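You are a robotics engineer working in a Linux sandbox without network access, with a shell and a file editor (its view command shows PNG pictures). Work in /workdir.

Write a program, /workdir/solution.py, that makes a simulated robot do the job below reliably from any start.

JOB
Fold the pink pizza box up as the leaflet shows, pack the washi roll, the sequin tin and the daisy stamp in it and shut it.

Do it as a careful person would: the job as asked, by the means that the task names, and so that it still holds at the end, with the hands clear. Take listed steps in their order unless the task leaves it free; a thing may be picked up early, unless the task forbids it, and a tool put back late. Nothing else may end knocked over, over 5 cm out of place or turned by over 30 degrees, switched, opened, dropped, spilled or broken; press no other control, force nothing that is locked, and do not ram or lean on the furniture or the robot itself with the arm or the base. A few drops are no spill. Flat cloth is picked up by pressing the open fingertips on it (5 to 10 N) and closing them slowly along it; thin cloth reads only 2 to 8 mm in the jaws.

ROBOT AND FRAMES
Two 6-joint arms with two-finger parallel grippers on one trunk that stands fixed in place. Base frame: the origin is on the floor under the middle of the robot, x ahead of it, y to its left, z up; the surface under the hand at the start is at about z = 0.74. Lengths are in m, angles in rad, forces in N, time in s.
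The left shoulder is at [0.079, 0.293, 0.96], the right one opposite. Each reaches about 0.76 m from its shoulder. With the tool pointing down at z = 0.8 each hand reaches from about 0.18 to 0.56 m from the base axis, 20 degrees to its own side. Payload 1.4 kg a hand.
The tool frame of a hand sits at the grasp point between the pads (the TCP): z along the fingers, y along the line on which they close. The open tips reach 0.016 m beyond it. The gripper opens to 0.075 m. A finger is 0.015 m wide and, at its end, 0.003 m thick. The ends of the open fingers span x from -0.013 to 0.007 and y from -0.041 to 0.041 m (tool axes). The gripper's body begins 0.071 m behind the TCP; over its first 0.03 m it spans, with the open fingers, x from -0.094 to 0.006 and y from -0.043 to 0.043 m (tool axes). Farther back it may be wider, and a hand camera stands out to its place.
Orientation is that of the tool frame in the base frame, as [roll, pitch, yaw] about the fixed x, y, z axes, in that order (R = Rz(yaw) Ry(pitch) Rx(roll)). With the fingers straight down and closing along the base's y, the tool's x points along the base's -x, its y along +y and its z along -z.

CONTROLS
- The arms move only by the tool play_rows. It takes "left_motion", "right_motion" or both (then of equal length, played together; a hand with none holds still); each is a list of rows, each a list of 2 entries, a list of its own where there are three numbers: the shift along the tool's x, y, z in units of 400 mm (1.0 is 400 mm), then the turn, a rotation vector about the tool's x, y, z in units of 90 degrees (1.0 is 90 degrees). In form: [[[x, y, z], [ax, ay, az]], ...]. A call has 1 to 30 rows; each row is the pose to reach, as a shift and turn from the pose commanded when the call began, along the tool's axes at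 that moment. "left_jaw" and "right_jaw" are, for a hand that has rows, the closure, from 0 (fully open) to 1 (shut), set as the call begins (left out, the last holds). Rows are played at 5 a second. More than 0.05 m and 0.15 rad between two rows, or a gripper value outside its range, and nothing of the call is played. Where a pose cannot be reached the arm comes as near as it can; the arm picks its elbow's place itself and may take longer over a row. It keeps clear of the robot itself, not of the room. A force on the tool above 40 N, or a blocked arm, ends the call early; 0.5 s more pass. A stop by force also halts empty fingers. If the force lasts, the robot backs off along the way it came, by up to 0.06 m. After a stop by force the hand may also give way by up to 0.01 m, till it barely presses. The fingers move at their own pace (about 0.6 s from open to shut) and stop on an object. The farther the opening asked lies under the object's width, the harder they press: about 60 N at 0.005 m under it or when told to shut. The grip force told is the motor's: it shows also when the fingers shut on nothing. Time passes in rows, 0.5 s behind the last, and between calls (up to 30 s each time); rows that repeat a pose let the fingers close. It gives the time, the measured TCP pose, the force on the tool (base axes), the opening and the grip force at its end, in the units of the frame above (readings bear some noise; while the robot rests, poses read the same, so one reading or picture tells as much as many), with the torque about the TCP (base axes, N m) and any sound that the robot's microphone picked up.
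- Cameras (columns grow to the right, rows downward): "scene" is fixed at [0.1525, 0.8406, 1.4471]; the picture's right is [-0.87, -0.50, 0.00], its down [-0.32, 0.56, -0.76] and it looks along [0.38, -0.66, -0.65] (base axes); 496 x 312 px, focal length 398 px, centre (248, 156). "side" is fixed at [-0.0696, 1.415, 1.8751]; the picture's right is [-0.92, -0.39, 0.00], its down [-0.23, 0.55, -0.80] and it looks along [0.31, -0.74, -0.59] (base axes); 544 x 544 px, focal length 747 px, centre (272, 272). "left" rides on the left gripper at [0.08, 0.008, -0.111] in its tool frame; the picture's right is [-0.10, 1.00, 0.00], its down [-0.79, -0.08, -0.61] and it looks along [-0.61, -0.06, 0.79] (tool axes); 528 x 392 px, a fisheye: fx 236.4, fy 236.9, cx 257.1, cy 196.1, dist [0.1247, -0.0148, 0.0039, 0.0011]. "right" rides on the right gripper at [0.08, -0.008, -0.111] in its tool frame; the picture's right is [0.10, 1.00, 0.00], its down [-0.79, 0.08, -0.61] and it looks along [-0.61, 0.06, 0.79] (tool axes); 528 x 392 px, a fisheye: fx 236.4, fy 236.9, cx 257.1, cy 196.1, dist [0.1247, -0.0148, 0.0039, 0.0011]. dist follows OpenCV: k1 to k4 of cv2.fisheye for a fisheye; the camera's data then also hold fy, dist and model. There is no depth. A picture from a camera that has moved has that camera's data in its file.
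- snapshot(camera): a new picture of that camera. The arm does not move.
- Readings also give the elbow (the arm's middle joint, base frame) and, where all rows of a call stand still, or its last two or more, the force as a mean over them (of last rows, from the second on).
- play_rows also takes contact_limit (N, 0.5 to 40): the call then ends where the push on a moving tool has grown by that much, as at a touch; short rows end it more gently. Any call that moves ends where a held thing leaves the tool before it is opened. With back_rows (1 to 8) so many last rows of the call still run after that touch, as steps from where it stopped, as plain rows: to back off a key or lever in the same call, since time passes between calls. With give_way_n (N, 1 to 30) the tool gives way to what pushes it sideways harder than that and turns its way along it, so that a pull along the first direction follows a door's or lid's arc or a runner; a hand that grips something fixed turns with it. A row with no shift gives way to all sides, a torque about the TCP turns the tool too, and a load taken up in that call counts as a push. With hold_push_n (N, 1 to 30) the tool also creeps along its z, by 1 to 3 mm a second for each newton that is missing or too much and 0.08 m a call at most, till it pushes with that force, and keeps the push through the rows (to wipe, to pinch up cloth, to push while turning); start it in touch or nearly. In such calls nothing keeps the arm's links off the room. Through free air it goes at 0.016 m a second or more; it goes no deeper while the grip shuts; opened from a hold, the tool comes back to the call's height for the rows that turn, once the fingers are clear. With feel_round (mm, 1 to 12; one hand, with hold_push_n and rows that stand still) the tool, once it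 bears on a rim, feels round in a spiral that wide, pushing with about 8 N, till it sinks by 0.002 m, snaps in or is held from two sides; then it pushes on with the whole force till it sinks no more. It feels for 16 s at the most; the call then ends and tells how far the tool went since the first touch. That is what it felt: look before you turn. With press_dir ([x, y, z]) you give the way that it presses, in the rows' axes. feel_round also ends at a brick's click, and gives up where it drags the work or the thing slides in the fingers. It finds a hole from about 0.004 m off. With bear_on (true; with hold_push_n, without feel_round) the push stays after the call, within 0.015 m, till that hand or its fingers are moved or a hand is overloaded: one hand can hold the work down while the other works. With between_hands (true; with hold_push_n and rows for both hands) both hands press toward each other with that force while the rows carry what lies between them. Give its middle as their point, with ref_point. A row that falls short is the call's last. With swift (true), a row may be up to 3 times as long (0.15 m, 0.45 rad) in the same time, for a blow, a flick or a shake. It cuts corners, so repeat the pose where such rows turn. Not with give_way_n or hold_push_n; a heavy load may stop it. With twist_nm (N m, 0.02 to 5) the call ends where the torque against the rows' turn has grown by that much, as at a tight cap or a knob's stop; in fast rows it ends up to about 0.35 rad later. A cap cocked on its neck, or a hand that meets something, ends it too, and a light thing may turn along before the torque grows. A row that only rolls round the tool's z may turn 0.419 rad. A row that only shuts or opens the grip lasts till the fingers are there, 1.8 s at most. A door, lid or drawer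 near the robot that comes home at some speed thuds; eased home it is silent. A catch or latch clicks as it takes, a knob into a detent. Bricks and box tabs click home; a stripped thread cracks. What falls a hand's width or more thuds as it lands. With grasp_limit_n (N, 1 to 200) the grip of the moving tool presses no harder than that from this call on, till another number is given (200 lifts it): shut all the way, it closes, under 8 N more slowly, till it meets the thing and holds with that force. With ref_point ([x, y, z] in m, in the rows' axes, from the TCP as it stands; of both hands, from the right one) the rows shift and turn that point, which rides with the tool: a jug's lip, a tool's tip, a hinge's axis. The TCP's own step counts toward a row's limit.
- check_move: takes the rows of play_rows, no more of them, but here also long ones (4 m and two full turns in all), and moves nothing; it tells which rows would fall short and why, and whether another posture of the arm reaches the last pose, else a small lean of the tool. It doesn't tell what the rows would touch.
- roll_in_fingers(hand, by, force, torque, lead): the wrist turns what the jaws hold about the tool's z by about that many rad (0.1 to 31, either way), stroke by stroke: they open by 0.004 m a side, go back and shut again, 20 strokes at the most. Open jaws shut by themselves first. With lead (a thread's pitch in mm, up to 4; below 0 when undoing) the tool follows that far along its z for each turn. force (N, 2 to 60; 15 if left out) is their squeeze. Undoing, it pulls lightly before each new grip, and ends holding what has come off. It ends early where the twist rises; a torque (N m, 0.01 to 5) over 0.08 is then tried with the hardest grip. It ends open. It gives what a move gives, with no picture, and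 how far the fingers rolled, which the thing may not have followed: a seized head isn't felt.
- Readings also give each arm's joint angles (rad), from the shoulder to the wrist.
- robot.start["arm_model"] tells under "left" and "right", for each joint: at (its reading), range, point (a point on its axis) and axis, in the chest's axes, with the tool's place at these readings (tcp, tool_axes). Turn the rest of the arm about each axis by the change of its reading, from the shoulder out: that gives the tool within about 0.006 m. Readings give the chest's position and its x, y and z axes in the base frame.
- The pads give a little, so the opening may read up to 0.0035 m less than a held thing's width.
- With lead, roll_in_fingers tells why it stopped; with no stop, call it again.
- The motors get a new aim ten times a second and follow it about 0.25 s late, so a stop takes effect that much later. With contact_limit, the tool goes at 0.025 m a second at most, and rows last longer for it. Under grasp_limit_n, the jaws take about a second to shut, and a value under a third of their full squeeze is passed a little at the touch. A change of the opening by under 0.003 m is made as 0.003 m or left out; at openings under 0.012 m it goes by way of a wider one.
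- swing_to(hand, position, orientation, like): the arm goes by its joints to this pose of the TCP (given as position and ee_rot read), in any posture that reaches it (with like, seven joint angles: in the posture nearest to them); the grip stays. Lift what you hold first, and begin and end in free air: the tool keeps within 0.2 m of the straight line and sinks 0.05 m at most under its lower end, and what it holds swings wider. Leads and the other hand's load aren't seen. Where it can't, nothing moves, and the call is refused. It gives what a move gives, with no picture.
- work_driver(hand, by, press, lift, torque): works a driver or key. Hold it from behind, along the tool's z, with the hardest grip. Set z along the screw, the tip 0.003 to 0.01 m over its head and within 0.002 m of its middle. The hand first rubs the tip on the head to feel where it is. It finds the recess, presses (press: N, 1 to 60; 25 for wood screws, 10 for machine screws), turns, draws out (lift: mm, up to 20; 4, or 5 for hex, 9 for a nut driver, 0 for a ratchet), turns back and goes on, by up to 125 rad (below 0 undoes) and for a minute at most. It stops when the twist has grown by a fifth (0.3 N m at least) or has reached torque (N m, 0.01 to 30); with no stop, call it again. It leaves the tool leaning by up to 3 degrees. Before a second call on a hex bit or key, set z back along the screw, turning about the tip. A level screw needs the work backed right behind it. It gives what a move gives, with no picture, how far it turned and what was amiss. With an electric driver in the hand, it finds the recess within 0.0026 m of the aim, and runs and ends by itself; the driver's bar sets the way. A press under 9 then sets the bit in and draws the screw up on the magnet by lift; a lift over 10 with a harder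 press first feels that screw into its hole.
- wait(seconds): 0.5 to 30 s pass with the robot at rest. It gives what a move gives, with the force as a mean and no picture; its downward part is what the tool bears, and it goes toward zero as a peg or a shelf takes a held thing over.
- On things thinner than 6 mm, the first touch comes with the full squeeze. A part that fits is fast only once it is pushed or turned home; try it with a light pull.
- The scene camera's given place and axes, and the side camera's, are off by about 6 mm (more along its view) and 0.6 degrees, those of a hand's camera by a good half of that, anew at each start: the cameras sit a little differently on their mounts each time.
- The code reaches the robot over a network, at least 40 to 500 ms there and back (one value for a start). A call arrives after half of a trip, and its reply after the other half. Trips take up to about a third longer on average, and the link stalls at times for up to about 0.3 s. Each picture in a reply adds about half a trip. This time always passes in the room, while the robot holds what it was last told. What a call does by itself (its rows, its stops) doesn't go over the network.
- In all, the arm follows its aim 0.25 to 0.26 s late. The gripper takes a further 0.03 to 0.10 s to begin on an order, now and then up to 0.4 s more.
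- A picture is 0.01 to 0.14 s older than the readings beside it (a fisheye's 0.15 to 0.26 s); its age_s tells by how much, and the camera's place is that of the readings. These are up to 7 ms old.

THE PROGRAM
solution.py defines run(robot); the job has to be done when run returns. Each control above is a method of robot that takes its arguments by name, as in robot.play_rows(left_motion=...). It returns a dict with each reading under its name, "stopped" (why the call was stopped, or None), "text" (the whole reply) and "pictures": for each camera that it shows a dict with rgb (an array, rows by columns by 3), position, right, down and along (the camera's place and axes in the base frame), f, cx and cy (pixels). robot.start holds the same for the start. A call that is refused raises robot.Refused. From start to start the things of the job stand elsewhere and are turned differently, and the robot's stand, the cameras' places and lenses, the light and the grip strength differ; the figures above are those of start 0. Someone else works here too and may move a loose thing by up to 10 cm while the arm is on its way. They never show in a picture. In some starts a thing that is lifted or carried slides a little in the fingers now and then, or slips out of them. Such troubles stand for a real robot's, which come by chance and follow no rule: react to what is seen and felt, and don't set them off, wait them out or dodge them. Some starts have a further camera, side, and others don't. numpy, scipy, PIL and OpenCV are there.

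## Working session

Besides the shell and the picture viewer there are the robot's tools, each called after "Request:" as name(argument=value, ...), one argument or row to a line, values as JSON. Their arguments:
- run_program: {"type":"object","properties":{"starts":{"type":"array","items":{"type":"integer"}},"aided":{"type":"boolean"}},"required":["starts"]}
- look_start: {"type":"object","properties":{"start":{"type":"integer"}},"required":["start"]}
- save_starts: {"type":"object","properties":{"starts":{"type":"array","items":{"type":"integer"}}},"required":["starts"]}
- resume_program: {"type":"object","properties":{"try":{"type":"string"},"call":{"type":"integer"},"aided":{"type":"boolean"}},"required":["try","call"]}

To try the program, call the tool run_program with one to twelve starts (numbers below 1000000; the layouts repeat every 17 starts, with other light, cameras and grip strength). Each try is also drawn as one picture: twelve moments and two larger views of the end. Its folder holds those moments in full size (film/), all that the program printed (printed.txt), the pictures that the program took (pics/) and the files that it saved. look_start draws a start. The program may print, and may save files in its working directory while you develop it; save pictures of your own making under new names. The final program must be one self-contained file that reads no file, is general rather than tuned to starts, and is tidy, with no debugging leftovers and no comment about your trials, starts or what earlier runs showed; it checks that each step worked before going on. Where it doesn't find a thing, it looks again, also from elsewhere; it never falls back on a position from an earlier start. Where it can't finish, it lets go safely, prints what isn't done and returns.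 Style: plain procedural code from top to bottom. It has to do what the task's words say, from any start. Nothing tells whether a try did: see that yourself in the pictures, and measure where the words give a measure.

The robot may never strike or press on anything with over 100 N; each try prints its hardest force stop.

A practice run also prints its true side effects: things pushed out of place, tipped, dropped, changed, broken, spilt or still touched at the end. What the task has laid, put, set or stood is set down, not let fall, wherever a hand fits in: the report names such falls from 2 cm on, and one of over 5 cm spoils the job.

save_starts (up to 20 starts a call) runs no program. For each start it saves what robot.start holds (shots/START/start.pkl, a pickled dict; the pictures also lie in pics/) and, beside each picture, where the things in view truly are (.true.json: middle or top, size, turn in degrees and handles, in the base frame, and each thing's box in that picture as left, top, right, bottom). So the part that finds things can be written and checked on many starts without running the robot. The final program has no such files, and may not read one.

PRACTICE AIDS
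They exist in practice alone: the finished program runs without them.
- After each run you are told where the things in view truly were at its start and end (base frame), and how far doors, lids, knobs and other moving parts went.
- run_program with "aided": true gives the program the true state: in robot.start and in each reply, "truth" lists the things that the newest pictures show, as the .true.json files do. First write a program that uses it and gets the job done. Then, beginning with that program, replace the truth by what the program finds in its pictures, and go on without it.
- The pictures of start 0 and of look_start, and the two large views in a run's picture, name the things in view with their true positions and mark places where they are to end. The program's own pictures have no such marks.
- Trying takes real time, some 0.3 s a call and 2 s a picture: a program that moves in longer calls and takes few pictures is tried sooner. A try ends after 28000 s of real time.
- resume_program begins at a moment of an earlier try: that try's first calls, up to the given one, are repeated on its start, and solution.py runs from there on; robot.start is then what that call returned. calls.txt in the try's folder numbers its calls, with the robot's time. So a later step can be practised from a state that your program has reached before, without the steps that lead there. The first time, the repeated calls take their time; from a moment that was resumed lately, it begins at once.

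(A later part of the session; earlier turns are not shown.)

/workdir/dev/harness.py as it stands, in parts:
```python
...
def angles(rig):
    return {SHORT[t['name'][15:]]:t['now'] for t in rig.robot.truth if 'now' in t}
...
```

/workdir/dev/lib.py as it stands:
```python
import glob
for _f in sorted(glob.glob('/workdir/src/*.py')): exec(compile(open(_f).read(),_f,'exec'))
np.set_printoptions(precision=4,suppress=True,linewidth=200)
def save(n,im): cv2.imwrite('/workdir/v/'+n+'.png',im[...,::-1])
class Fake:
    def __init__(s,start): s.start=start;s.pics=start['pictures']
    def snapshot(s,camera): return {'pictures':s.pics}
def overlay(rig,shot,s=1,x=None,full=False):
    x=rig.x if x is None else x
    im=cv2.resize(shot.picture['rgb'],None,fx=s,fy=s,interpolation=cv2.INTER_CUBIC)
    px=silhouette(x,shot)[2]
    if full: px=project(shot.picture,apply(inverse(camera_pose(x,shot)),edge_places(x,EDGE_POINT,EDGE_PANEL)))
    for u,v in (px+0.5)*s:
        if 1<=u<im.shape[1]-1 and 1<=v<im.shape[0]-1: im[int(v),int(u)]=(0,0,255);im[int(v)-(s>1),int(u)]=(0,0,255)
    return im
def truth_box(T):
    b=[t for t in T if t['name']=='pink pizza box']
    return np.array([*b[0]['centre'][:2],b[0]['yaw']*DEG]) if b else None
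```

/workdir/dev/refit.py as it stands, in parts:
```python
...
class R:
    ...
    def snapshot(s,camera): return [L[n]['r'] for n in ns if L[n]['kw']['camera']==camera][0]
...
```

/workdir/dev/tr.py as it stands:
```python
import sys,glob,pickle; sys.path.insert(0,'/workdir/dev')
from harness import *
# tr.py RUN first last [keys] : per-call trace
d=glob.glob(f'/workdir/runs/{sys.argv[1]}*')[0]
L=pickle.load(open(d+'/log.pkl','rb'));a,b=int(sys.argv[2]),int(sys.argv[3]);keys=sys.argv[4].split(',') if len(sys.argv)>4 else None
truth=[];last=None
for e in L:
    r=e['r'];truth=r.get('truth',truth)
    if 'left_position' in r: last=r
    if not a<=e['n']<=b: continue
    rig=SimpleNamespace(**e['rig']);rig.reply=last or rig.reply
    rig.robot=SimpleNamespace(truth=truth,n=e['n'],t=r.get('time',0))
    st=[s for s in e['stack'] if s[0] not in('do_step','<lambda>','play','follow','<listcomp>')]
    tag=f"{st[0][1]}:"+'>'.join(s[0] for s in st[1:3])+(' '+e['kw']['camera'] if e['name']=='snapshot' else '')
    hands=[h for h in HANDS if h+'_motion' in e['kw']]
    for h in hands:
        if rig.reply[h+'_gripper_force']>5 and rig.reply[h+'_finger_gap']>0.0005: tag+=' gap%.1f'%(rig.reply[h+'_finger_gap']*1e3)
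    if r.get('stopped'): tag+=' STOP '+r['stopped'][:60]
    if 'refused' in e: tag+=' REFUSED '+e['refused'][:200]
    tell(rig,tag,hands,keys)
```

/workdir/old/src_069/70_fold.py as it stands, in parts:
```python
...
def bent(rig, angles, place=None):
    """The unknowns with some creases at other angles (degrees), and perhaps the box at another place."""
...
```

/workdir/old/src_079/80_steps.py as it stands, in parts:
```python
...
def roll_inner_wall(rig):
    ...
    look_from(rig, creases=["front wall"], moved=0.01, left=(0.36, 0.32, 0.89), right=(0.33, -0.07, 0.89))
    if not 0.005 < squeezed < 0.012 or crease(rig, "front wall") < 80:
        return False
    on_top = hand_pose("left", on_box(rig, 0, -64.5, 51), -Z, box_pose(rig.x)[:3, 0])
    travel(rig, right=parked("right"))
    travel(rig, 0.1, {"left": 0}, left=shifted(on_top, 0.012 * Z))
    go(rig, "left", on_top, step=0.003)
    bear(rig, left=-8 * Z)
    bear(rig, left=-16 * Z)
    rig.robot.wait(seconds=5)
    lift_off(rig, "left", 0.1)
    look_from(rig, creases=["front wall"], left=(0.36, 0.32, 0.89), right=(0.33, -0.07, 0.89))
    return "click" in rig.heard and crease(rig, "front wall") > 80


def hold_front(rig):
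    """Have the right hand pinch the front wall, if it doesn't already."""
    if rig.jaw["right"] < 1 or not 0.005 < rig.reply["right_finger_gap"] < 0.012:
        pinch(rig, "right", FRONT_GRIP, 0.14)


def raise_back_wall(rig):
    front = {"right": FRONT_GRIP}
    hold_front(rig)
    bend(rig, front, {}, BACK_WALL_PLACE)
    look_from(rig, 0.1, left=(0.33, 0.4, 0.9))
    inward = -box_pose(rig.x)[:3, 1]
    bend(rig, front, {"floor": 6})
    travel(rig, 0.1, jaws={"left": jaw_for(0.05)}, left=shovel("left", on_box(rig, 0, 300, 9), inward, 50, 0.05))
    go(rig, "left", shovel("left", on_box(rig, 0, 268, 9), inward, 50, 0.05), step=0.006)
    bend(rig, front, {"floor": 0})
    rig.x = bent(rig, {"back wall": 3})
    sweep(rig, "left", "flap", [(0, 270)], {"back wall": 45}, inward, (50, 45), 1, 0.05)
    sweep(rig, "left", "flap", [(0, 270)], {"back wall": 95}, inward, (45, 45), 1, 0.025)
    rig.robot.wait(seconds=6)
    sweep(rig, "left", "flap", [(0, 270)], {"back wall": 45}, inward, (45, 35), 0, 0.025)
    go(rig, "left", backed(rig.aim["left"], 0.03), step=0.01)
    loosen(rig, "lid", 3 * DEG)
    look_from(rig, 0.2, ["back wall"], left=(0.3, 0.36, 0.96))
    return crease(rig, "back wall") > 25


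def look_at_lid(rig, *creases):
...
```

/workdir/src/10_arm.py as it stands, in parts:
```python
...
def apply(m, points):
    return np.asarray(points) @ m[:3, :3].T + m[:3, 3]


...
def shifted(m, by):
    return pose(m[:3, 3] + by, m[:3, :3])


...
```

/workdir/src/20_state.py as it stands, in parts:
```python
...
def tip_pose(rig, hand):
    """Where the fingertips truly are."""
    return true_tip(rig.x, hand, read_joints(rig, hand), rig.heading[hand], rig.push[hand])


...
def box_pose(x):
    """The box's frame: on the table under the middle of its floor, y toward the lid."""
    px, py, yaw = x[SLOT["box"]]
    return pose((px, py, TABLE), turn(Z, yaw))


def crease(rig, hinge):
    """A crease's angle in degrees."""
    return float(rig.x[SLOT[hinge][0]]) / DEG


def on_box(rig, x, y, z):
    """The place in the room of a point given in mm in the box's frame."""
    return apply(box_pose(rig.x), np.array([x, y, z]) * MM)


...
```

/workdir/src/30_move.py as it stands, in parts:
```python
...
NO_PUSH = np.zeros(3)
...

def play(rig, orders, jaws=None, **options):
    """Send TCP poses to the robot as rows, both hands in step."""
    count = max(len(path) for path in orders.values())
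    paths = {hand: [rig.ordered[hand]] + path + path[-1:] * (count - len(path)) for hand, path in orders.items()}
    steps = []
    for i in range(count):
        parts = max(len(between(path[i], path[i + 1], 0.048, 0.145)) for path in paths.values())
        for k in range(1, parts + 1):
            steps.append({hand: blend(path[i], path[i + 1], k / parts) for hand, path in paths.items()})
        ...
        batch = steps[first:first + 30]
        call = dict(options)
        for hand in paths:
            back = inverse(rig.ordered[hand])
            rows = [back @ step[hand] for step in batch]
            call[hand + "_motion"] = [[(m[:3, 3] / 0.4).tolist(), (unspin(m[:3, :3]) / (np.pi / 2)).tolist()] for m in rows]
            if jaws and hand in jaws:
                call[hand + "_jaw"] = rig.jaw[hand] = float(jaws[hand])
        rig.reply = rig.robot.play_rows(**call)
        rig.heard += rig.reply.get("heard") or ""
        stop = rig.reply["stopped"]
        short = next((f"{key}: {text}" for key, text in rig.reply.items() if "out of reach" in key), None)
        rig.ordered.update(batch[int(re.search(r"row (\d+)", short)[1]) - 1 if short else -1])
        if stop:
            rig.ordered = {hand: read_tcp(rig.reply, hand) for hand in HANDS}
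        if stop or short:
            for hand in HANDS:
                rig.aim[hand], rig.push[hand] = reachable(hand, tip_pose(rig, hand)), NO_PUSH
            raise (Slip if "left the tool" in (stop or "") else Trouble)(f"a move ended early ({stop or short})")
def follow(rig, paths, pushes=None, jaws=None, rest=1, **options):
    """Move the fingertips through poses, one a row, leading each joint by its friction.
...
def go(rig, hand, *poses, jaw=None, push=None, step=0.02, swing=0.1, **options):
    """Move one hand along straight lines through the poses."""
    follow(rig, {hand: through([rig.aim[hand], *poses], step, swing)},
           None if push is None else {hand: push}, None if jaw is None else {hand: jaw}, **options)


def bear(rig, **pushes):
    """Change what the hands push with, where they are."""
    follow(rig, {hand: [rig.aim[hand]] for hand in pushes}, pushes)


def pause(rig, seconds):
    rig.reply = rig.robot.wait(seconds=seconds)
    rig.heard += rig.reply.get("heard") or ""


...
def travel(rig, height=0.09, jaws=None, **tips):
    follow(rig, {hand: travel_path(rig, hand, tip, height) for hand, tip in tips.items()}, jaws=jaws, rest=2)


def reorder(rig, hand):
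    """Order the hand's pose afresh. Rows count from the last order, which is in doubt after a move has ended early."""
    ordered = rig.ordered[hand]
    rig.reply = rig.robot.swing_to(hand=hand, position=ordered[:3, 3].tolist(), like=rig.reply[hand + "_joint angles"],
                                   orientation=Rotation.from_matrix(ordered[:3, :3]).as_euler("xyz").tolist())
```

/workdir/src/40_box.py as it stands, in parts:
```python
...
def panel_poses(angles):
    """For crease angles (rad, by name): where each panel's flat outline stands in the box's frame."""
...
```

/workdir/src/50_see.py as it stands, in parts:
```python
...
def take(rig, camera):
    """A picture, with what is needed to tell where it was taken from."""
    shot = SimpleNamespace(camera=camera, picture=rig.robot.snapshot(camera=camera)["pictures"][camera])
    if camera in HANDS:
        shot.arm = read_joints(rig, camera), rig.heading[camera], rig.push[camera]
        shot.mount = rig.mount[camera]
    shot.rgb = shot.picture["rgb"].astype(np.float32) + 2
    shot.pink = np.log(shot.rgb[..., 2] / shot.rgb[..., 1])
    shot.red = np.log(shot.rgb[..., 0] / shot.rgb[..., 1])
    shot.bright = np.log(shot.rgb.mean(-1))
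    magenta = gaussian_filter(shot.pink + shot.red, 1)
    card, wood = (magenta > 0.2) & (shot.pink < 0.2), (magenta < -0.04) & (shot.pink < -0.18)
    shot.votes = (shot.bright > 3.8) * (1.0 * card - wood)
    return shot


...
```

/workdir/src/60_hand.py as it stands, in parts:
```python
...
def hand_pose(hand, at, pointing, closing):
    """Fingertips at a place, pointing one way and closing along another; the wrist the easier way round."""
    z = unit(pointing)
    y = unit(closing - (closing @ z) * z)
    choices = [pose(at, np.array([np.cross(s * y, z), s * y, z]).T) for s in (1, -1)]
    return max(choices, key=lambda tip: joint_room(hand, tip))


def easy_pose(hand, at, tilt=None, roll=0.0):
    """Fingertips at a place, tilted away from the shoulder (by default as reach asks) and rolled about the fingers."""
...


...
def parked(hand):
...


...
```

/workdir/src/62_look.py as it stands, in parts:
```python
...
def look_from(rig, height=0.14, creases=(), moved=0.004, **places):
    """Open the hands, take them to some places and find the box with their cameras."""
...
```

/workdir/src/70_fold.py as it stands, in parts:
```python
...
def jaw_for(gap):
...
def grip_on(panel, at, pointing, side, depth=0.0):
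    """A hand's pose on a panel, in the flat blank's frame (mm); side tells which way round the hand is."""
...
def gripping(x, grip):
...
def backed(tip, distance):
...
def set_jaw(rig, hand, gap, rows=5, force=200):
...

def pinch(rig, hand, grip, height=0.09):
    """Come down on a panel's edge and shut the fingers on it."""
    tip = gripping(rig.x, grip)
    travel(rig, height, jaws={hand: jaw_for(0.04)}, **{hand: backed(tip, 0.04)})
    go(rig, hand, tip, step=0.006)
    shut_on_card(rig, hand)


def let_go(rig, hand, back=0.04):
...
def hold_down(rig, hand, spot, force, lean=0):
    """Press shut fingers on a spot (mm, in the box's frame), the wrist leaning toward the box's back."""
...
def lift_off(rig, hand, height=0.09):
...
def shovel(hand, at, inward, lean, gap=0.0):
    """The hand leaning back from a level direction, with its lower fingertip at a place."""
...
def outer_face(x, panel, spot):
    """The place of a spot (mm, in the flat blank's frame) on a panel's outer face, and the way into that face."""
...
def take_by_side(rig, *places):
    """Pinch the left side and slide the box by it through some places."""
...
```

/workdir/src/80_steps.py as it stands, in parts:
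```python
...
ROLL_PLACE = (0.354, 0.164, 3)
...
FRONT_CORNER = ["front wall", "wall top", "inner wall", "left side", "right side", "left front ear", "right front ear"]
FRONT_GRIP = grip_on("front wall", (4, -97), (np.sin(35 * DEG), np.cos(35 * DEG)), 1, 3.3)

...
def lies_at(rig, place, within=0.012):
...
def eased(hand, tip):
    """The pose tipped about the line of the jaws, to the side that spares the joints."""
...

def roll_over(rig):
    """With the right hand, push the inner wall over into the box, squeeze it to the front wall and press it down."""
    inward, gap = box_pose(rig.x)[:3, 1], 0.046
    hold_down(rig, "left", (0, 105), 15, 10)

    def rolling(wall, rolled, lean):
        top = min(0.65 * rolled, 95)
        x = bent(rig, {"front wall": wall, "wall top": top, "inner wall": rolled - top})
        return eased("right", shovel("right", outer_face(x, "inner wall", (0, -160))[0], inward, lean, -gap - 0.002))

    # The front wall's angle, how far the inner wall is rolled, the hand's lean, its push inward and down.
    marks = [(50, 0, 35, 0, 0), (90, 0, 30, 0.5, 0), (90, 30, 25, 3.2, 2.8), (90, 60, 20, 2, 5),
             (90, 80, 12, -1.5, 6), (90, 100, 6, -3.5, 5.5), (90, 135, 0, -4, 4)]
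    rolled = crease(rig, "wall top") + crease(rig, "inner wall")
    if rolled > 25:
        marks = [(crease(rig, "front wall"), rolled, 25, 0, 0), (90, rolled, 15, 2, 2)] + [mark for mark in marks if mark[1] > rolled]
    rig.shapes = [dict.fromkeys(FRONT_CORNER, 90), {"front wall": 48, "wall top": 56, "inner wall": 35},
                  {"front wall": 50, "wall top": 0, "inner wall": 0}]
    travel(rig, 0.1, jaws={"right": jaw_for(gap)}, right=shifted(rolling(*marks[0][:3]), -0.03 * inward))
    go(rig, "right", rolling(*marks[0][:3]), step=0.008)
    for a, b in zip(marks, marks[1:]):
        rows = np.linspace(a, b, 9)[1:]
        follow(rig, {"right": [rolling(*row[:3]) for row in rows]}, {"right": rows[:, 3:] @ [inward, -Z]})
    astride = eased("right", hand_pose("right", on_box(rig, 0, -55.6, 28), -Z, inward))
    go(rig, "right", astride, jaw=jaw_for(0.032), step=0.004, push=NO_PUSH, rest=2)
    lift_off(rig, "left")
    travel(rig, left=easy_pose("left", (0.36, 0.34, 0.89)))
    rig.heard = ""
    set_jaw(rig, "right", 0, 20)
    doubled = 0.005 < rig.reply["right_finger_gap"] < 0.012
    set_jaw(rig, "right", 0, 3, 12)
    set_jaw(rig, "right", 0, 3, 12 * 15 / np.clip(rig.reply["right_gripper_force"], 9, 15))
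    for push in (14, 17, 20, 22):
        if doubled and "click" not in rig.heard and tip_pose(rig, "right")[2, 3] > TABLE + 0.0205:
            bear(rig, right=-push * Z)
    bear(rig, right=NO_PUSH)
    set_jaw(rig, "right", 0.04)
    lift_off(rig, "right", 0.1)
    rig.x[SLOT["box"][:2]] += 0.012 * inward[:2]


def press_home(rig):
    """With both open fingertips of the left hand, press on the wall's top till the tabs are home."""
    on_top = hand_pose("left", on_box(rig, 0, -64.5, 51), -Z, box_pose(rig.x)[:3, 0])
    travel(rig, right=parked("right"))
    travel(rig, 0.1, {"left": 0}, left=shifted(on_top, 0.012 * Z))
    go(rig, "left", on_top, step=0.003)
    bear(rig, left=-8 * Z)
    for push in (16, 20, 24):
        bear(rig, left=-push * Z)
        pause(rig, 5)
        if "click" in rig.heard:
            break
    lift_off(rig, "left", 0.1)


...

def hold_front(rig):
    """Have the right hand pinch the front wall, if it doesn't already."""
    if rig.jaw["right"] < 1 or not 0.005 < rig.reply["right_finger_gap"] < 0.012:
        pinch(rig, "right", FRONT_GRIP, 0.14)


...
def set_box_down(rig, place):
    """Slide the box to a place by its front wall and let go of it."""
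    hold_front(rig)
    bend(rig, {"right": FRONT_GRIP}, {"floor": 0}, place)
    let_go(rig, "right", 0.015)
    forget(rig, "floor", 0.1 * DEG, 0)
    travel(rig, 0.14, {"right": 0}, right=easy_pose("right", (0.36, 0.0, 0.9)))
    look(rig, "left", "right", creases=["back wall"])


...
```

```bash
cd /workdir && python3 dev/tr.py 088_start13 250 282 fw,top,in | cut -c1-200; python3 dev/tr.py 088_start9 255 272 fw,top,in | cut -c1-200; python3 dev/body.py 088 | grep '!'
```

```text
[250 708s] 195:roll_over>go fw=89 top=93 in=47 box 358,168,4 tilt 1 est-6-3-1 |r at -3,-58,27.6 err -2.6,-2.5,-0.4 F [-3 -5  1]
[251 710s] 195:roll_over>lift_off fw=89 top=93 in=47 box 358,168,4 tilt 1 est-6-3-1 |l at 2,104,4.6 err -3.6,-0.3,1.5 F [-2  1  9]
[252 712s] 195:roll_over>lift_off fw=89 top=93 in=47 box 358,168,4 tilt 1 est-6-3-1 |l at 4,104,90.4 err -1.5,-0.5,0.4 F [ 0  0 -2]
[253 715s] 195:roll_over>travel fw=89 top=93 in=47 box 358,168,4 tilt 1 est-6-3-1 |l at 15,176,150.0 err -2.3,1.2,-0.0 F [-1  0 -2]
[254 720s] 195:roll_over>set_jaw gap9.2 fw=90 top=70 in=108 box 358,186,3 tilt 1 est-6-21+0 |r at -1,-50,29.8 err -1.1,5.3,1.8 F [-2 -2  1]
[255 722s] 195:roll_over>set_jaw gap9.5 fw=90 top=70 in=108 box 358,186,3 tilt 1 est-6-21+0 |r at -1,-50,29.7 err -1.5,5.5,1.7 F [-1 -2  1]
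[256 724s] 195:roll_over>set_jaw gap9.5 fw=90 top=70 in=108 box 358,186,3 tilt 1 est-6-21+0 |r at -1,-50,29.6 err -1.5,5.4,1.6 F [-1 -2  1]
[257 726s] 195:roll_over>bear gap9.5 fw=90 top=70 in=108 box 358,186,3 est-6-21+0 |r at -1,-48,27.0 err -1.0,7.5,-1.0 F [ 1  3 16]
[258 727s] 195:roll_over>bear gap9.5 fw=90 top=70 in=108 box 358,186,3 est-6-21+0 |r at -1,-48,27.1 err -0.8,7.9,-0.9 F [ 1  1 19]
[259 728s] 195:roll_over>bear gap9.5 fw=90 top=70 in=108 box 358,186,3 est-6-21+0 |r at -2,-48,25.4 err -2.1,7.4,-2.6 F [ 1  4 20]
[260 729s] 195:roll_over>bear gap9.5 fw=90 top=70 in=108 box 358,186,3 est-6-21+0 |r at -2,-48,24.7 err -2.1,7.6,-3.3 F [ 0  2 21]
[261 732s] 195:roll_over>bear gap9.2 fw=90 top=70 in=110 box 358,186,3 est-6-21+0 |r at -1,-52,25.1 err -1.0,3.6,-2.9 F [-1 -1  2]
[262 734s] 195:roll_over>set_jaw fw=90 top=70 in=108 box 358,186,3 est-6-21+0 |r at -1,-52,25.1 err -1.4,3.9,-2.9 F [-1 -1  1]
[263 735s] 195:roll_over>lift_off fw=90 top=70 in=108 box 358,186,3 est-6-21+0 |r at -1,-52,25.0 err -1.5,3.9,-3.0 F [-1 -2  0]
[264 737s] 195:roll_over>lift_off fw=90 top=70 in=108 box 358,186,3 est-6-21+0 |r at -3,-55,98.0 err -2.8,0.7,-2.0 F [ 1  0 -3]
[265 741s] 196:look_from>travel top=70 box 358,186,3 est-6-9+0 |l at 17,164,152.8 err 0.1,2.0,2.8 F [ 0  0 -2] |r at -35,-256,149.4 err 0.3,-0.8,-0.6 F [3 2 0]
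[266 0s] 196:look_from>look left top=70 box 358,186,3 est-6-9+0
[267 0s] 196:look_from>look right top=70 box 358,186,3 est-6-9+0
[268 755s] 198:press_home>travel top=70 in=108 box 358,186,3 est-5-3-0 |r at -76,-461,189.6 err -1.6,-0.3,-0.4 F [3 1 1]
[269 760s] 198:press_home>travel fw=90 top=70 in=108 box 358,186,3 est-5-3-0 |l at -3,-62,59.6 err -3.2,2.1,-3.4 F [0 1 2]
[270 762s] 198:press_home>go fw=90 top=70 in=108 box 358,186,3 est-5-3-0 |l at -1,-64,54.9 err -1.2,0.7,3.9 F [ 0 -1  7]
[271 763s] 198:press_home>bear fw=90 top=70 in=108 box 358,186,3 est-5-3-0 |l at -1,-64,54.8 err -1.1,0.3,3.8 F [-1  1 14]
[272 765s] 198:press_home>bear fw=90 top=70 in=108 box 358,186,3 est-5-3-0 |l at -1,-64,55.2 err -0.9,0.4,4.2 F [ 1 -1 24]
[273 771s] 198:press_home>pause fw=90 top=70 in=107 box 358,186,3 est-5-3-0
[274 772s] 198:press_home>bear fw=90 top=71 in=107 box 358,186,3 est-5-3-0 |l at -2,-63,54.3 err -2.0,1.7,3.3 F [ 1 -1 27]
[275 778s] 198:press_home>pause fw=90 top=71 in=106 box 358,186,3 est-5-3-0
[276 779s] 198:press_home>bear fw=90 top=71 in=106 box 358,186,3 est-5-3-0 |l at -3,-61,51.3 err -3.1,3.1,0.3 F [-1  1 30]
[277 785s] 198:press_home>pause fw=90 top=71 in=106 box 358,186,3 est-5-3-0
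[278 788s] 198:press_home>lift_off fw=90 top=71 in=106 box 358,186,3 est-5-3-0 |l at -1,-63,54.8 err -1.3,1.0,3.8 F [ 0 -1  9]
[279 790s] 198:press_home>lift_off fw=90 top=70 in=106 box 358,186,3 est-5-3-0 |l at -1,-64,99.8 err -1.2,0.9,-0.2 F [ 0  0 -2]
[280 795s] 199:look_from>travel top=70 box 358,186,3 est-5-3-0 |l at 14,159,149.4 err -0.5,2.6,-0.6 F [6 0 1] |r at -38,-260,147.5 err -2.4,1.7,-2.5 F [-3 -3 -1]
[281 0s] 199:look_from>look left top=70 box 358,186,3 est-5-3-0
[282 0s] 199:look_from>look right top=70 box 358,186,3 est-5-3-0
[255 658s] 195:roll_over fw=89 top=3 in=2 box 351,169,3 tilt 2 est+2-2-0 |r at -1,-93,79.4 err -0.9,-1.7,-0.8 F [-3 -5  1]
[256 661s] 195:roll_over fw=91 top=24 in=12 box 351,169,3 est+2-2-0 |r at -1,-76,71.9 err -0.9,-3.7,-5.7 F [-3 -7  2]
[257 663s] 195:roll_over fw=91 top=60 in=12 box 351,169,3 est+2-2-0 |r at -1,-63,57.4 err -0.7,-5.8,-8.4 F [-2 -6  3]
[258 666s] 195:roll_over fw=91 top=80 in=15 box 351,169,3 est+2-2-0 |r at -0,-61,48.8 err -0.3,-9.0,-7.4 F [-2 -4  4]
[259 668s] 195:roll_over fw=90 top=98 in=20 box 351,169,3 est+2-2-0 |r at -1,-64,39.4 err -0.8,-12.8,-5.5 F [-3 -4  6]
[260 670s] 195:roll_over fw=90 top=98 in=58 box 351,169,3 est+2-2-0 |r at -1,-71,19.0 err -1.1,-11.5,-6.1 F [-4 -3  4]
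[261 672s] 195:roll_over>go fw=89 top=94 in=48 box 351,168,3 est+2-1-0 |r at -1,-58,25.8 err -1.3,-2.6,-2.2 F [-3 -5  0]
[262 674s] 195:roll_over>lift_off fw=89 top=94 in=48 box 351,168,3 est+2-1-0 |l at 3,105,4.4 err -2.8,0.7,1.3 F [1 2 9]
[263 677s] 195:roll_over>lift_off fw=89 top=94 in=48 box 351,169,3 est+2-2-0 |l at 5,102,89.5 err -1.2,-2.2,-0.5 F [ 0  1 -3]
[264 679s] 195:roll_over>travel fw=89 top=94 in=48 box 351,169,3 est+2-2-0 |l at 15,174,151.9 err -1.6,1.5,1.9 F [-2  0 -3]
[265 684s] 195:roll_over>set_jaw gap12.6 fw=90 top=73 in=97 box 351,183,4 tilt 2 est+2-16-1 |r at 1,-51,30.3 err 0.9,4.3,2.3 F [-2 -4  3]
[266 686s] 195:roll_over>set_jaw gap12.9 fw=89 top=74 in=97 box 351,184,4 tilt 2 est+2-17-1 |r at 1,-51,30.3 err 0.7,4.4,2.3 F [ 0 -1  1]
[267 687s] 195:roll_over>set_jaw gap12.9 fw=89 top=74 in=97 box 351,184,4 tilt 2 est+2-17-1 |r at 1,-51,30.3 err 0.7,4.4,2.3 F [ 0 -1  2]
[268 688s] 195:roll_over>bear gap12.9 fw=89 top=74 in=97 box 351,184,4 tilt 2 est+2-17-1 |r at 1,-51,30.2 err 0.7,4.4,2.2 F [ 0 -1  2]
[269 690s] 195:roll_over>set_jaw fw=86 top=69 in=71 box 352,181,4 est+1-14-1 |r at 1,-51,30.1 err 0.8,4.3,2.1 F [-1 -1  2]
[270 691s] 195:roll_over>lift_off fw=86 top=69 in=71 box 352,181,4 est+1-14-1 |r at 1,-51,30.0 err 0.8,4.4,2.0 F [-1 -2  2]
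[271 693s] 195:roll_over>lift_off fw=53 top=55 in=56 box 351,181,3 est+2-14-0 |r at -2,-55,97.2 err -2.2,0.8,-2.8 F [ 0 -1 -2]
[272 696s] 196:look_from>travel fw=53 top=55 in=56 box 351,181,3 est+1-2-0 |l at 16,163,154.1 err 0.1,2.4,4.1 F [ 2  0 -1] |r at -38,-256,150.8 err -3.0,1.8,0.8 F [3 3 0]
('right', 'raise_back_wall', 'hold_front', 'pinch') 157 145! 156 156 156! 158 170 | 088_start11 305 ball 10 [167. 128. 852.]
('right', 'shut_lid', 'set_box_down', 'hold_front') 158 164 152! 166 169 177 | 088_start13 421 ball 10 [174.  77. 861.]
```

```bash
cd /workdir && cat > dev/tabstat.py <<'E'
import sys,glob,pickle; sys.path.insert(0,'/workdir/dev')
from harness import *
for d in sorted(sum([glob.glob(f'/workdir/runs/{a}*') for a in sys.argv[1:]],[])):
    try:L=pickle.load(open(d+'/log.pkl','rb'))
    except Exception: continue
    s='';truth=[]
    for e in L:
        r=e['r'];truth=r.get('truth',truth)
        names=[x[0] for x in e.get('stack',[])]
        if ('roll_over' in names or 'roll_inner_wall' in names) and ('bear' in names or 'set_jaw' in names or 'pause' in names) and not {'hold_down','lift_off','take_by_side','let_go'}&set(names) and 'right_position' in r:
            rig=SimpleNamespace(**e['rig']);rig.reply=r;rig.robot=SimpleNamespace(truth=truth)
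            h='right' if 'right_motion' in e['kw'] else 'left'
            a=angles(rig)
            if not all(k in a for k in('fw','top','in')): s+=' ?';continue
            A=dict.fromkeys(HINGES,0.0);A.update({'front wall':a['fw']*DEG,'wall top':a['top']*DEG,'inner wall':a['in']*DEG})
            p=apply(panel_poses(A)['inner wall'],np.array([0,-169.3,0])*MM)*1e3
            s+=f" {h[0]}{-rig.push[h][2]:.0f}:{p[1]+69.2:.1f},{p[2]:.1f}"+('*' if r.get('heard') else '')
            if r.get('heard'): break
    if s: print(d.split('/')[-1],s[:230])
E
python3 dev/tabstat.py 073 074 08; ls runs/088_start13/pics | tail -70 | head -5; grep -n "leaflet" -i -r notes* 2>/dev/null | head
```

```text
073_start0  r-0:6.2,5.7 r-0:6.3,5.7 r14:6.2,5.5 r17:6.3,5.0*
074_start0  r-0:6.2,6.0 r-0:6.3,6.0 r14:6.3,5.7 r17:6.2,4.8*
080_start1  r-0:6.2,5.9 r-0:6.3,5.9 r14:6.2,5.7 r17:6.3,5.0*
080_start14  r-0:7.5,6.1 r-0:6.3,5.9 r14:6.3,5.1 r17:6.2,5.0*
080_start3  r-0:6.2,6.0 r-0:6.2,6.0 r14:6.3,5.6 r17:6.2,5.0*
080_start4  r-0:6.2,6.0 r-0:6.2,6.0 r14:6.2,5.6 r17:6.2,4.9*
080_start5  r-0:6.2,6.0 r-0:6.3,6.0 r14:6.3,5.5 r17:6.3,5.0*
080_start9  r-0:50.0,51.8 r-0:50.1,51.5 r14:47.6,32.4 r17:47.2,30.6 r20:47.2,29.7 r23:48.8,33.0 r-0:47.6,28.5 r-0:47.4,28.2 r14:44.4,22.5 r17:44.0,21.9 r20:46.7,26.9
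087_start1  r-0:6.2,5.8 r-0:6.2,5.8 r14:6.3,5.6 r17:6.3,5.4 l8:7.4,4.6 l16:7.4,3.9 l16:7.4,3.8
087_start14  r-0:6.2,6.0 r-0:6.2,6.0 r14:6.3,5.8 r17:6.3,5.0*
087_start6  r-0:6.3,6.0 r-0:6.3,6.0 r14:6.3,5.7 r17:6.2,5.0*
087_start7  r-0:6.3,6.0 r-0:6.3,6.0 r14:6.3,5.3 r17:6.2,4.9*
087_start8  r-0:6.2,6.1 r-0:6.3,6.1 r14:6.3,5.7 r17:6.3,5.0*
087_start9  r-0:10.2,6.3 r-0:7.6,6.1 r14:7.6,6.1 r17:7.6,6.1 r20:7.6,6.1 r23:6.3,4.8*
088_start10  r-0:6.2,6.0 r-0:6.3,6.0 r-0:6.3,6.0 r14:6.2,5.8 r17:6.3,5.4 r20:6.3,5.0*
088_start11  r-0:6.2,5.9 r-0:6.3,5.9 r-0:6.3,5.9 r14:6.3,5.7 r17:6.2,5.0 r20:6.3,4.6*
088_start12  r-0:6.2,6.1 r-0:6.2,6.1 r-0:6.2,6.1 r14:6.3,5.9 r17:6.2,5.2 r20:6.2,5.0*
088_start13  r-0:7.7,6.1 r-0:7.7,6.1 r-0:7.7,6.1 r14:7.7,6.1 r17:7.6,6.1 r20:7.6,6.1 r22:7.5,6.1 r-0:6.2,6.0 r-0:7.5,6.2 l8:7.7,6.1 l16:7.8,6.1 l16:8.1,6.1 l20:8.1,6.1 l20:8.4,6.1 l24:8.4,6.1 l24:8.8,6.1
088_start15  r-0:6.2,5.9 r-0:6.3,5.9 r-0:6.3,5.9 r14:6.3,5.0*
088_start16  r-0:6.2,5.8 r-0:6.3,5.8 r-0:6.3,5.8 r14:6.2,5.6 r17:6.3,4.9*
088_start7  r-0:7.4,6.1 r-0:6.3,5.9 r-0:6.3,5.9 r14:6.3,5.4 r17:6.2,5.0*
088_start9  r-0:13.8,6.3 r-0:13.4,6.3 r-0:13.3,6.3 r-0:13.3,6.3 r-0:34.5,19.3 r-0:38.0,31.1 r-0:38.1,30.4 r-0:38.0,29.6 r-0:37.8,29.2 r-0:35.4,30.0 r-0:6.3,7.2 r-0:6.3,7.2 r-0:6.3,7.2 r14:6.2,7.1 r-0:6.3,7.1 r-0:33.4,24.1
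391_left.json
391_left.png
392_right.json
392_right.png
404_left.json
```

```bash
cd /workdir && python3 dev/tr.py 088_start9 273 318 fw,top,in | cut -c1-200; python3 - <<'E'
import sys,pickle; sys.path.insert(0,'/workdir/dev')
from harness import *
L=pickle.load(open('/workdir/runs/088_start9/log.pkl','rb'))
for n in (275,300,):
    rig=SimpleNamespace(**L[n-1]['rig']);print([round(crease(rig,h)) for h in ('front wall','wall top','inner wall')])
E
```

```text
[273 0s] 196:look_from>look left fw=53 top=55 in=56 box 351,181,3 est+1-2-0
[274 0s] 196:look_from>look right fw=53 top=55 in=56 box 351,181,3 est+1-2-0
[275 711s] 195:roll_over>hold_down  box 351,181,3 est+2-2+0 |l at 3,104,15.6 err -3.4,-0.6,-2.5 F [0 1 1]
[276 713s] 195:roll_over>hold_down  box 351,181,3 est+2-2+0 |l at 3,104,5.2 err -2.9,-0.4,2.1 F [-1  1  4]
[277 715s] 195:roll_over>hold_down  box 351,181,3 est+2-2+0 |l at 3,103,5.3 err -3.0,-0.9,2.2 F [ 0  1 22]
[278 718s] 195:roll_over>travel fw=52 top=55 in=56 box 351,181,3 est+2-2+0 |r at -2,-112,44.8 err -2.3,-1.2,-1.1 F [0 0 2]
[279 720s] 195:roll_over>go fw=64 top=57 in=55 box 351,181,3 est+2-2+0 |r at -1,-84,46.9 err -0.9,-2.5,1.0 F [-3 -5  2]
[280 722s] 195:roll_over fw=84 top=52 in=60 box 351,181,3 est+2-2+0 |r at 1,-54,40.0 err 1.1,-2.1,6.9 F [-4 -8  6]
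[281 725s] 195:roll_over fw=85 top=48 in=64 box 351,181,3 est+2-2+0 |r at 3,-55,44.9 err 3.3,5.0,19.9 F [-4 -3 11]
[282 726s] 195:roll_over>go gap35.3 fw=91 top=9 in=103 box 351,181,3 est+2-2+0 |r at 2,-54,44.7 err 1.9,1.9,16.7 F [-3 -8  7]
[283 728s] 195:roll_over>lift_off fw=91 top=10 in=103 box 351,181,3 est+2-2+0 |l at 3,104,4.7 err -2.7,-0.6,1.6 F [0 2 9]
[284 731s] 195:roll_over>lift_off fw=91 top=12 in=102 box 351,181,3 est+2-2+0 |l at 4,103,89.6 err -1.6,-1.0,-0.4 F [-1  1 -3]
[285 732s] 195:roll_over>travel fw=91 top=14 in=100 box 351,182,3 est+2-3+0 |l at 14,161,147.8 err -2.6,0.6,-2.2 F [ 1  0 -2]
[286 742s] 195:roll_over>set_jaw gap18.9 fw=91 top=-6 in=129 box 354,199,4 tilt 2 est-1-20-1 |r at 7,-43,49.1 err 6.9,12.2,21.1 F [-2 -5  4]
[287 744s] 195:roll_over>set_jaw gap19.9 fw=90 top=3 in=121 box 354,200,4 est-1-21-1 |r at 6,-44,46.6 err 6.4,11.6,18.6 F [-1 -3  6]
[288 745s] 195:roll_over>set_jaw gap19.2 fw=90 top=4 in=121 box 354,200,4 est-1-21-1 |r at 6,-44,46.5 err 6.4,11.5,18.5 F [-3 -5  5]
[289 746s] 195:roll_over>bear gap19.2 fw=90 top=5 in=121 box 354,200,4 est-1-21-1 |r at 6,-44,46.5 err 6.4,11.5,18.5 F [-2 -5  5]
[290 748s] 195:roll_over>set_jaw fw=84 top=29 in=101 box 353,200,4 est-0-21-1 |r at 6,-46,39.6 err 5.5,9.2,11.6 F [-2 -3  3]
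[291 749s] 195:roll_over>lift_off fw=84 top=29 in=101 box 353,200,4 est-0-21-1 |r at 6,-46,39.5 err 5.5,9.2,11.5 F [-1 -3  2]
[292 751s] 195:roll_over>lift_off fw=52 top=21 in=75 box 350,198,3 est+3-19+0 |r at -1,-55,96.5 err -0.9,0.1,-3.5 F [-1 -2 -3]
[293 755s] 196:look_from>travel top=21 in=75 box 350,198,3 est+2-7+0 |l at 14,151,150.2 err -2.1,2.3,0.2 F [ 0  1 -2] |r at -38,-267,150.0 err -0.3,2.2,-0.0 F [4 3 1]
[294 0s] 196:look_from>look left top=21 in=75 box 350,198,3 est+2-7+0
[295 0s] 196:look_from>look right top=21 in=75 box 350,198,3 est+2-7+0
[296 771s] 190:travel in=75 box 350,198,3 est+1-3-0 |r at -77,-470,189.1 err -2.0,2.3,-0.9 F [4 0 1]
[297 776s] 191:take_by_side>pinch fw=52 top=21 in=75 box 350,198,3 est+1-3-0 |l at -83,4,70.6 err -1.4,4.5,-2.4 F [1 1 1]
[298 778s] 191:take_by_side>pinch fw=52 top=21 in=75 box 350,198,3 est+1-3-0 |l at -80,3,31.3 err -1.1,2.6,-1.7 F [0 0 2]
[299 780s] 191:take_by_side>pinch gap2.1 fw=52 top=21 in=75 box 349,198,2 est+2-3+1 |l at -79,3,31.2 err -0.4,2.9,-1.8 F [-1 -1  5]
[300 782s] 191:take_by_side>bend gap2.1 fw=52 top=21 in=75 box 350,167,3 tilt 1 est+1+28-0 |l at -80,-29,33.6 err -2.2,3.1,-1.4 F [-1  3  1]
[301 783s] 192:let_go>bear gap2.1 fw=52 top=21 in=75 box 350,167,3 tilt 1 est+4-3+0 |l at -81,3,33.7 err -2.2,3.0,-1.3 F [-1  4  1]
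[302 784s] 192:let_go>set_jaw fw=52 top=21 in=75 box 350,167,3 est+4-3+0 |l at -81,3,34.0 err -2.4,3.3,-1.0 F [-2  3  0]
[303 786s] 192:let_go>go fw=52 top=21 in=75 box 350,167,3 est+4-3+0 |l at -82,1,75.1 err -0.2,1.4,0.2 F [ 1  1 -2]
[304 791s] 193:look_from>travel fw=52 top=21 in=75 box 350,167,3 est+4-3+0 |l at 13,176,149.3 err -2.1,0.6,-0.7 F [-4  0 -1] |r at -38,-240,148.1 err -0.9,2.2,-1.9 F [-3 -3 -1]
[305 0s] 193:look_from>look left fw=52 top=21 in=75 box 350,167,3 est+4-3+0
[306 0s] 193:look_from>look right fw=52 top=21 in=75 box 350,167,3 est+4-3+0
[307 796s] 195:roll_over>hold_down  box 350,167,3 est+1-3+0 |l at 1,106,15.2 err -4.5,2.2,-2.9 F [1 1 2]
[308 798s] 195:roll_over>hold_down  box 350,167,3 est+1-3+0 |l at 3,105,4.6 err -2.8,1.3,1.5 F [0 2 6]
[309 800s] 195:roll_over>hold_down  box 350,167,3 est+1-3+0 |l at 3,105,5.0 err -3.0,1.1,1.9 F [ 2  1 21]
[310 804s] 195:roll_over>travel fw=52 top=21 in=75 box 350,167,3 est+1-3+0 |r at -2,-120,52.7 err -2.3,-0.1,-0.9 F [ 0 -1  2]
[311 805s] 195:roll_over>go fw=61 top=25 in=78 box 350,167,3 est+1-3+0 |r at -2,-91,51.9 err -1.6,-1.6,-1.7 F [-4 -4  1]
[312 808s] 195:roll_over fw=88 top=28 in=85 box 350,167,3 est+1-3+0 |r at -2,-52,38.4 err -1.6,-1.1,-3.0 F [-3 -6  3]
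[313 810s] 195:roll_over fw=85 top=27 in=97 box 350,167,3 est+1-3+0 |r at -3,-56,31.3 err -2.6,-4.5,-13.5 F [-3 -1  2]
[314 812s] 195:roll_over fw=90 top=51 in=121 box 350,167,3 est+1-3+0 |r at -6,-81,9.1 err -6.0,-20.7,-16.0 F [-4 -3  0]
[315 814s] 195:roll_over>go fw=88 top=42 in=105 box 350,167,3 tilt 2 est+1-3+0 |r at -5,-57,21.5 err -4.6,-1.6,-6.5 F [-3 -4  1]
[316 816s] 195:roll_over>lift_off fw=88 top=42 in=105 box 350,167,3 tilt 2 est+1-3+0 |l at 3,105,4.4 err -3.2,1.3,1.3 F [ 0  4 11]
[317 818s] 195:roll_over>lift_off fw=88 top=42 in=105 box 350,167,3 tilt 2 est+1-3+0 |l at 5,105,89.5 err -0.4,1.0,-0.5 F [ 0  1 -2]
[318 820s] 195:roll_over>travel fw=88 top=42 in=105 box 350,167,3 tilt 2 est+1-3+0 |l at 18,178,149.1 err -0.3,2.9,-0.9 F [ 0  0 -2]
[53, 66, 45]
[49, 57, 43]
```

```bash
cd /workdir && cat dev/use.py && python3 - <<'E'
f='src/80_steps.py'
s=open(f).read()
a=s.index('def roll_over');b=s.index('def press_home')
s=s[:a]+'''def roll_over(rig):
    """With the right hand, push the inner wall over into the box."""
    inward, gap = box_pose(rig.x)[:3, 1], 0.046
    hold_down(rig, "left", (0, 105), 15, 10)

    def rolling(wall, rolled, lean):
        top = min(0.65 * rolled, 95)
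        x = bent(rig, {"front wall": wall, "wall top": top, "inner wall": rolled - top})
        return eased("right", shovel("right", outer_face(x, "inner wall", (0, -160))[0], inward, lean, -gap - 0.002))

    # The front wall's angle, how far the inner wall is rolled, the hand's lean, its push inward and down.
    marks = [(50, 0, 35, 0, 0), (90, 0, 30, 0.5, 0), (90, 30, 25, 3.2, 2.8), (90, 60, 20, 2, 5),
             (90, 80, 12, -1.5, 6), (90, 100, 6, -3.5, 5.5), (90, 135, 0, -4, 4)]
    rolled = crease(rig, "wall top") + crease(rig, "inner wall")
    if rolled > 70:
        marks = [(crease(rig, "front wall"), rolled, 35, 0, 0), (90, rolled, 8, 3.5, 2), (90, rolled + 8, 4, 1, 6), (90, 135, 0, -3, 5)]
    travel(rig, 0.1, jaws={"right": jaw_for(gap)}, right=shifted(rolling(*marks[0][:3]), -0.03 * inward))
    go(rig, "right", rolling(*marks[0][:3]), step=0.008)
    for a, b in zip(marks, marks[1:]):
        rows = np.linspace(a, b, 9)[1:]
        follow(rig, {"right": [rolling(*row[:3]) for row in rows]}, {"right": rows[:, 3:] @ [inward, -Z]})


def seat_tabs(rig, astride):
    """Squeeze the inner wall to the front wall and, with a light grip, press it down till its tabs click."""
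    for _ in range(4):
        set_jaw(rig, "right", 0, 15)
        set_jaw(rig, "right", 0, 3, 12)
        set_jaw(rig, "right", 0, 3, 12 * 15 / np.clip(rig.reply["right_gripper_force"], 9, 15))
        gap = rig.reply["right_finger_gap"]
        for push in (14, 17, 20) if 0.005 < gap < 0.012 else ():
            if "click" not in rig.heard and tip_pose(rig, "right")[2, 3] > TABLE + 0.013:
                bear(rig, right=-push * Z)
        bear(rig, right=NO_PUSH)
        if "click" in rig.heard:
            break
        go(rig, "right", shifted(astride, 0.008 * Z), astride, jaw=jaw_for(gap + 0.004), step=0.004)
    set_jaw(rig, "right", 0.04)
    lift_off(rig, "right", 0.1)


'''+s[b:]
a=s.index('    for push in (16, 20, 24):');b=s.index('def hold_front')
s=s[:a]+'''    bear(rig, left=-16 * Z)
    pause(rig, 5)
    lift_off(rig, "left", 0.1)


def roll_inner_wall(rig):
    cameras = {"left": (0.36, 0.34, 0.89), "right": (0.33, -0.08, 0.89)}
    if not lies_at(rig, ROLL_PLACE, 0.025):
        travel(rig, 0.14, right=parked("right"))
        take_by_side(rig, ROLL_PLACE)
        let_go(rig, "left")
        look_from(rig, moved=0.005, **cameras)
    if "click" not in rig.heard:
        inward = box_pose(rig.x)[:3, 1]
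        astride = eased("right", hand_pose("right", on_box(rig, 0, -55.6, 21), -Z, inward))
        rig.shapes = [dict.fromkeys(FRONT_CORNER, 90), {"front wall": 52, "wall top": 56, "inner wall": 50},
                      {"front wall": 50, "wall top": 0, "inner wall": 0}]
        if crease(rig, "front wall") < 80:
            roll_over(rig)
            go(rig, "right", astride, jaw=jaw_for(0.032), step=0.004, push=NO_PUSH, rest=2)
            lift_off(rig, "left")
            travel(rig, left=easy_pose("left", cameras["left"]))
        else:
            travel(rig, jaws={"right": jaw_for(0.04)}, right=astride)
        seat_tabs(rig, astride)
        rig.x[SLOT["box"][:2]] += 0.012 * inward[:2]
        look_from(rig, creases=["front wall"], moved=0.01, **cameras)
    if crease(rig, "front wall") > 80:
        press_home(rig)
        look_from(rig, creases=["front wall"], **cameras)
    return "click" in rig.heard and crease(rig, "front wall") > 80


'''+s[b:]
s=s.replace('''        pinch(rig, "right", FRONT_GRIP, 0.14)
''','''        pinch(rig, "right", FRONT_GRIP, 0.14, from_above=True)
''').replace('grip_on("front wall", (4, -97)','grip_on("front wall", (10, -97)')
open(f,'w').write(s)
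f='src/70_fold.py'
s=open(f).read()
s=s.replace('''def pinch(rig, hand, grip, height=0.09):
    """Come down on a panel's edge and shut the fingers on it."""
    tip = gripping(rig.x, grip)
    travel(rig, height, jaws={hand: jaw_for(0.04)}, **{hand: backed(tip, 0.04)})
''','''def pinch(rig, hand, grip, height=0.09, from_above=False):
    """Come at a panel's edge, along the fingers or from above, and shut them on it."""
    tip = gripping(rig.x, grip)
    travel(rig, height, jaws={hand: jaw_for(0.04)}, **{hand: shifted(tip, 0.04 * Z) if from_above else backed(tip, 0.04)})
''')
open(f,'w').write(s)
f='src/80_steps.py'
s=open(f).read()
s=s.replace('let_go(rig, "right", 0.015)','let_go(rig, "right", 0)')
open(f,'w').write(s)
f='src/30_move.py'
s=open(f).read()
s=s.replace('''def play(rig, orders''','''def ask(rig, control, **arguments):
    """Use one of the robot's controls, and keep what its microphone heard."""
    reply = getattr(rig.robot, control)(**arguments)
    rig.heard += reply.get("heard") or ""
    return reply


def play(rig, orders''')
s=s.replace('''        rig.reply = rig.robot.play_rows(**call)
        rig.heard += rig.reply.get("heard") or ""
''','''        rig.reply = ask(rig, "play_rows", **call)
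''').replace('''    rig.reply = rig.robot.wait(seconds=seconds)
    rig.heard += rig.reply.get("heard") or ""
''','''    rig.reply = ask(rig, "wait", seconds=seconds)
''').replace('''    rig.reply = rig.robot.swing_to(hand=hand, position=ordered[:3, 3].tolist(), like=rig.reply[hand + "_joint angles"],
                                   orientation=''','''    rig.reply = ask(rig, "swing_to", hand=hand, position=ordered[:3, 3].tolist(), like=rig.reply[hand + "_joint angles"],
                    orientation=''')
open(f,'w').write(s)
f='src/50_see.py'
s=open(f).read()
s=s.replace('rig.robot.snapshot(camera=camera)["pictures"]','ask(rig, "snapshot", camera=camera)["pictures"]')
open(f,'w').write(s)
E
grep -n "'play','follow'" dev/*.py | cut -c1-40; grep -l "heard" runs/08*/trace.txt | xargs grep -h heard | sed 's/.*\] //' | sort | uniq -c
```

```text
import sys,glob,pickle,os
# use.py [RUN STEP] [stop=N]
a=[x for x in sys.argv[1:] if '=' not in x];stop=[int(x[5:]) for x in sys.argv[1:] if x.startswith('stop=')]
res=None
if a:
    d=os.path.basename(glob.glob(f'/workdir/runs/{a[0]}*')[0]);res=(d,int(a[1]))
    print(d,pickle.load(open(f'/workdir/runs/{d}/mark_%02d.pkl'%res[1],'rb'))['n'])
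open('/workdir/solution.py','w').write(f"import sys; sys.path.insert(0,'/workdir/dev')\nfrom full import dev_run\ndef run(robot):\n    dev_run(robot,{res},{','.join(x for x in sys.argv[1:] if '=' in x)})\n")
dev/body.py:8:        st=[s for s in e['
dev/meet.py:19:            st=[s for s i
dev/mkmargins.py:8:        st=[s for s i
dev/reach.py:13:                st=[s fo
dev/tr.py:13:    st=[s for s in e['stack
     16 ['heard: click, click']
      1 ['stopped: stopped in row 2 (right hand): the force on the tool passed its limit at 40 N (the readings are from after the stop); the commanded pose is now the me', 'heard: click, click', 'stops so far: 1, the hardest at 40 N', 'stopped in row 2 (right hand): the force on the tool passed its limit at 40 N (the readings are from after the stop); the commanded pose is now the measured one']
```

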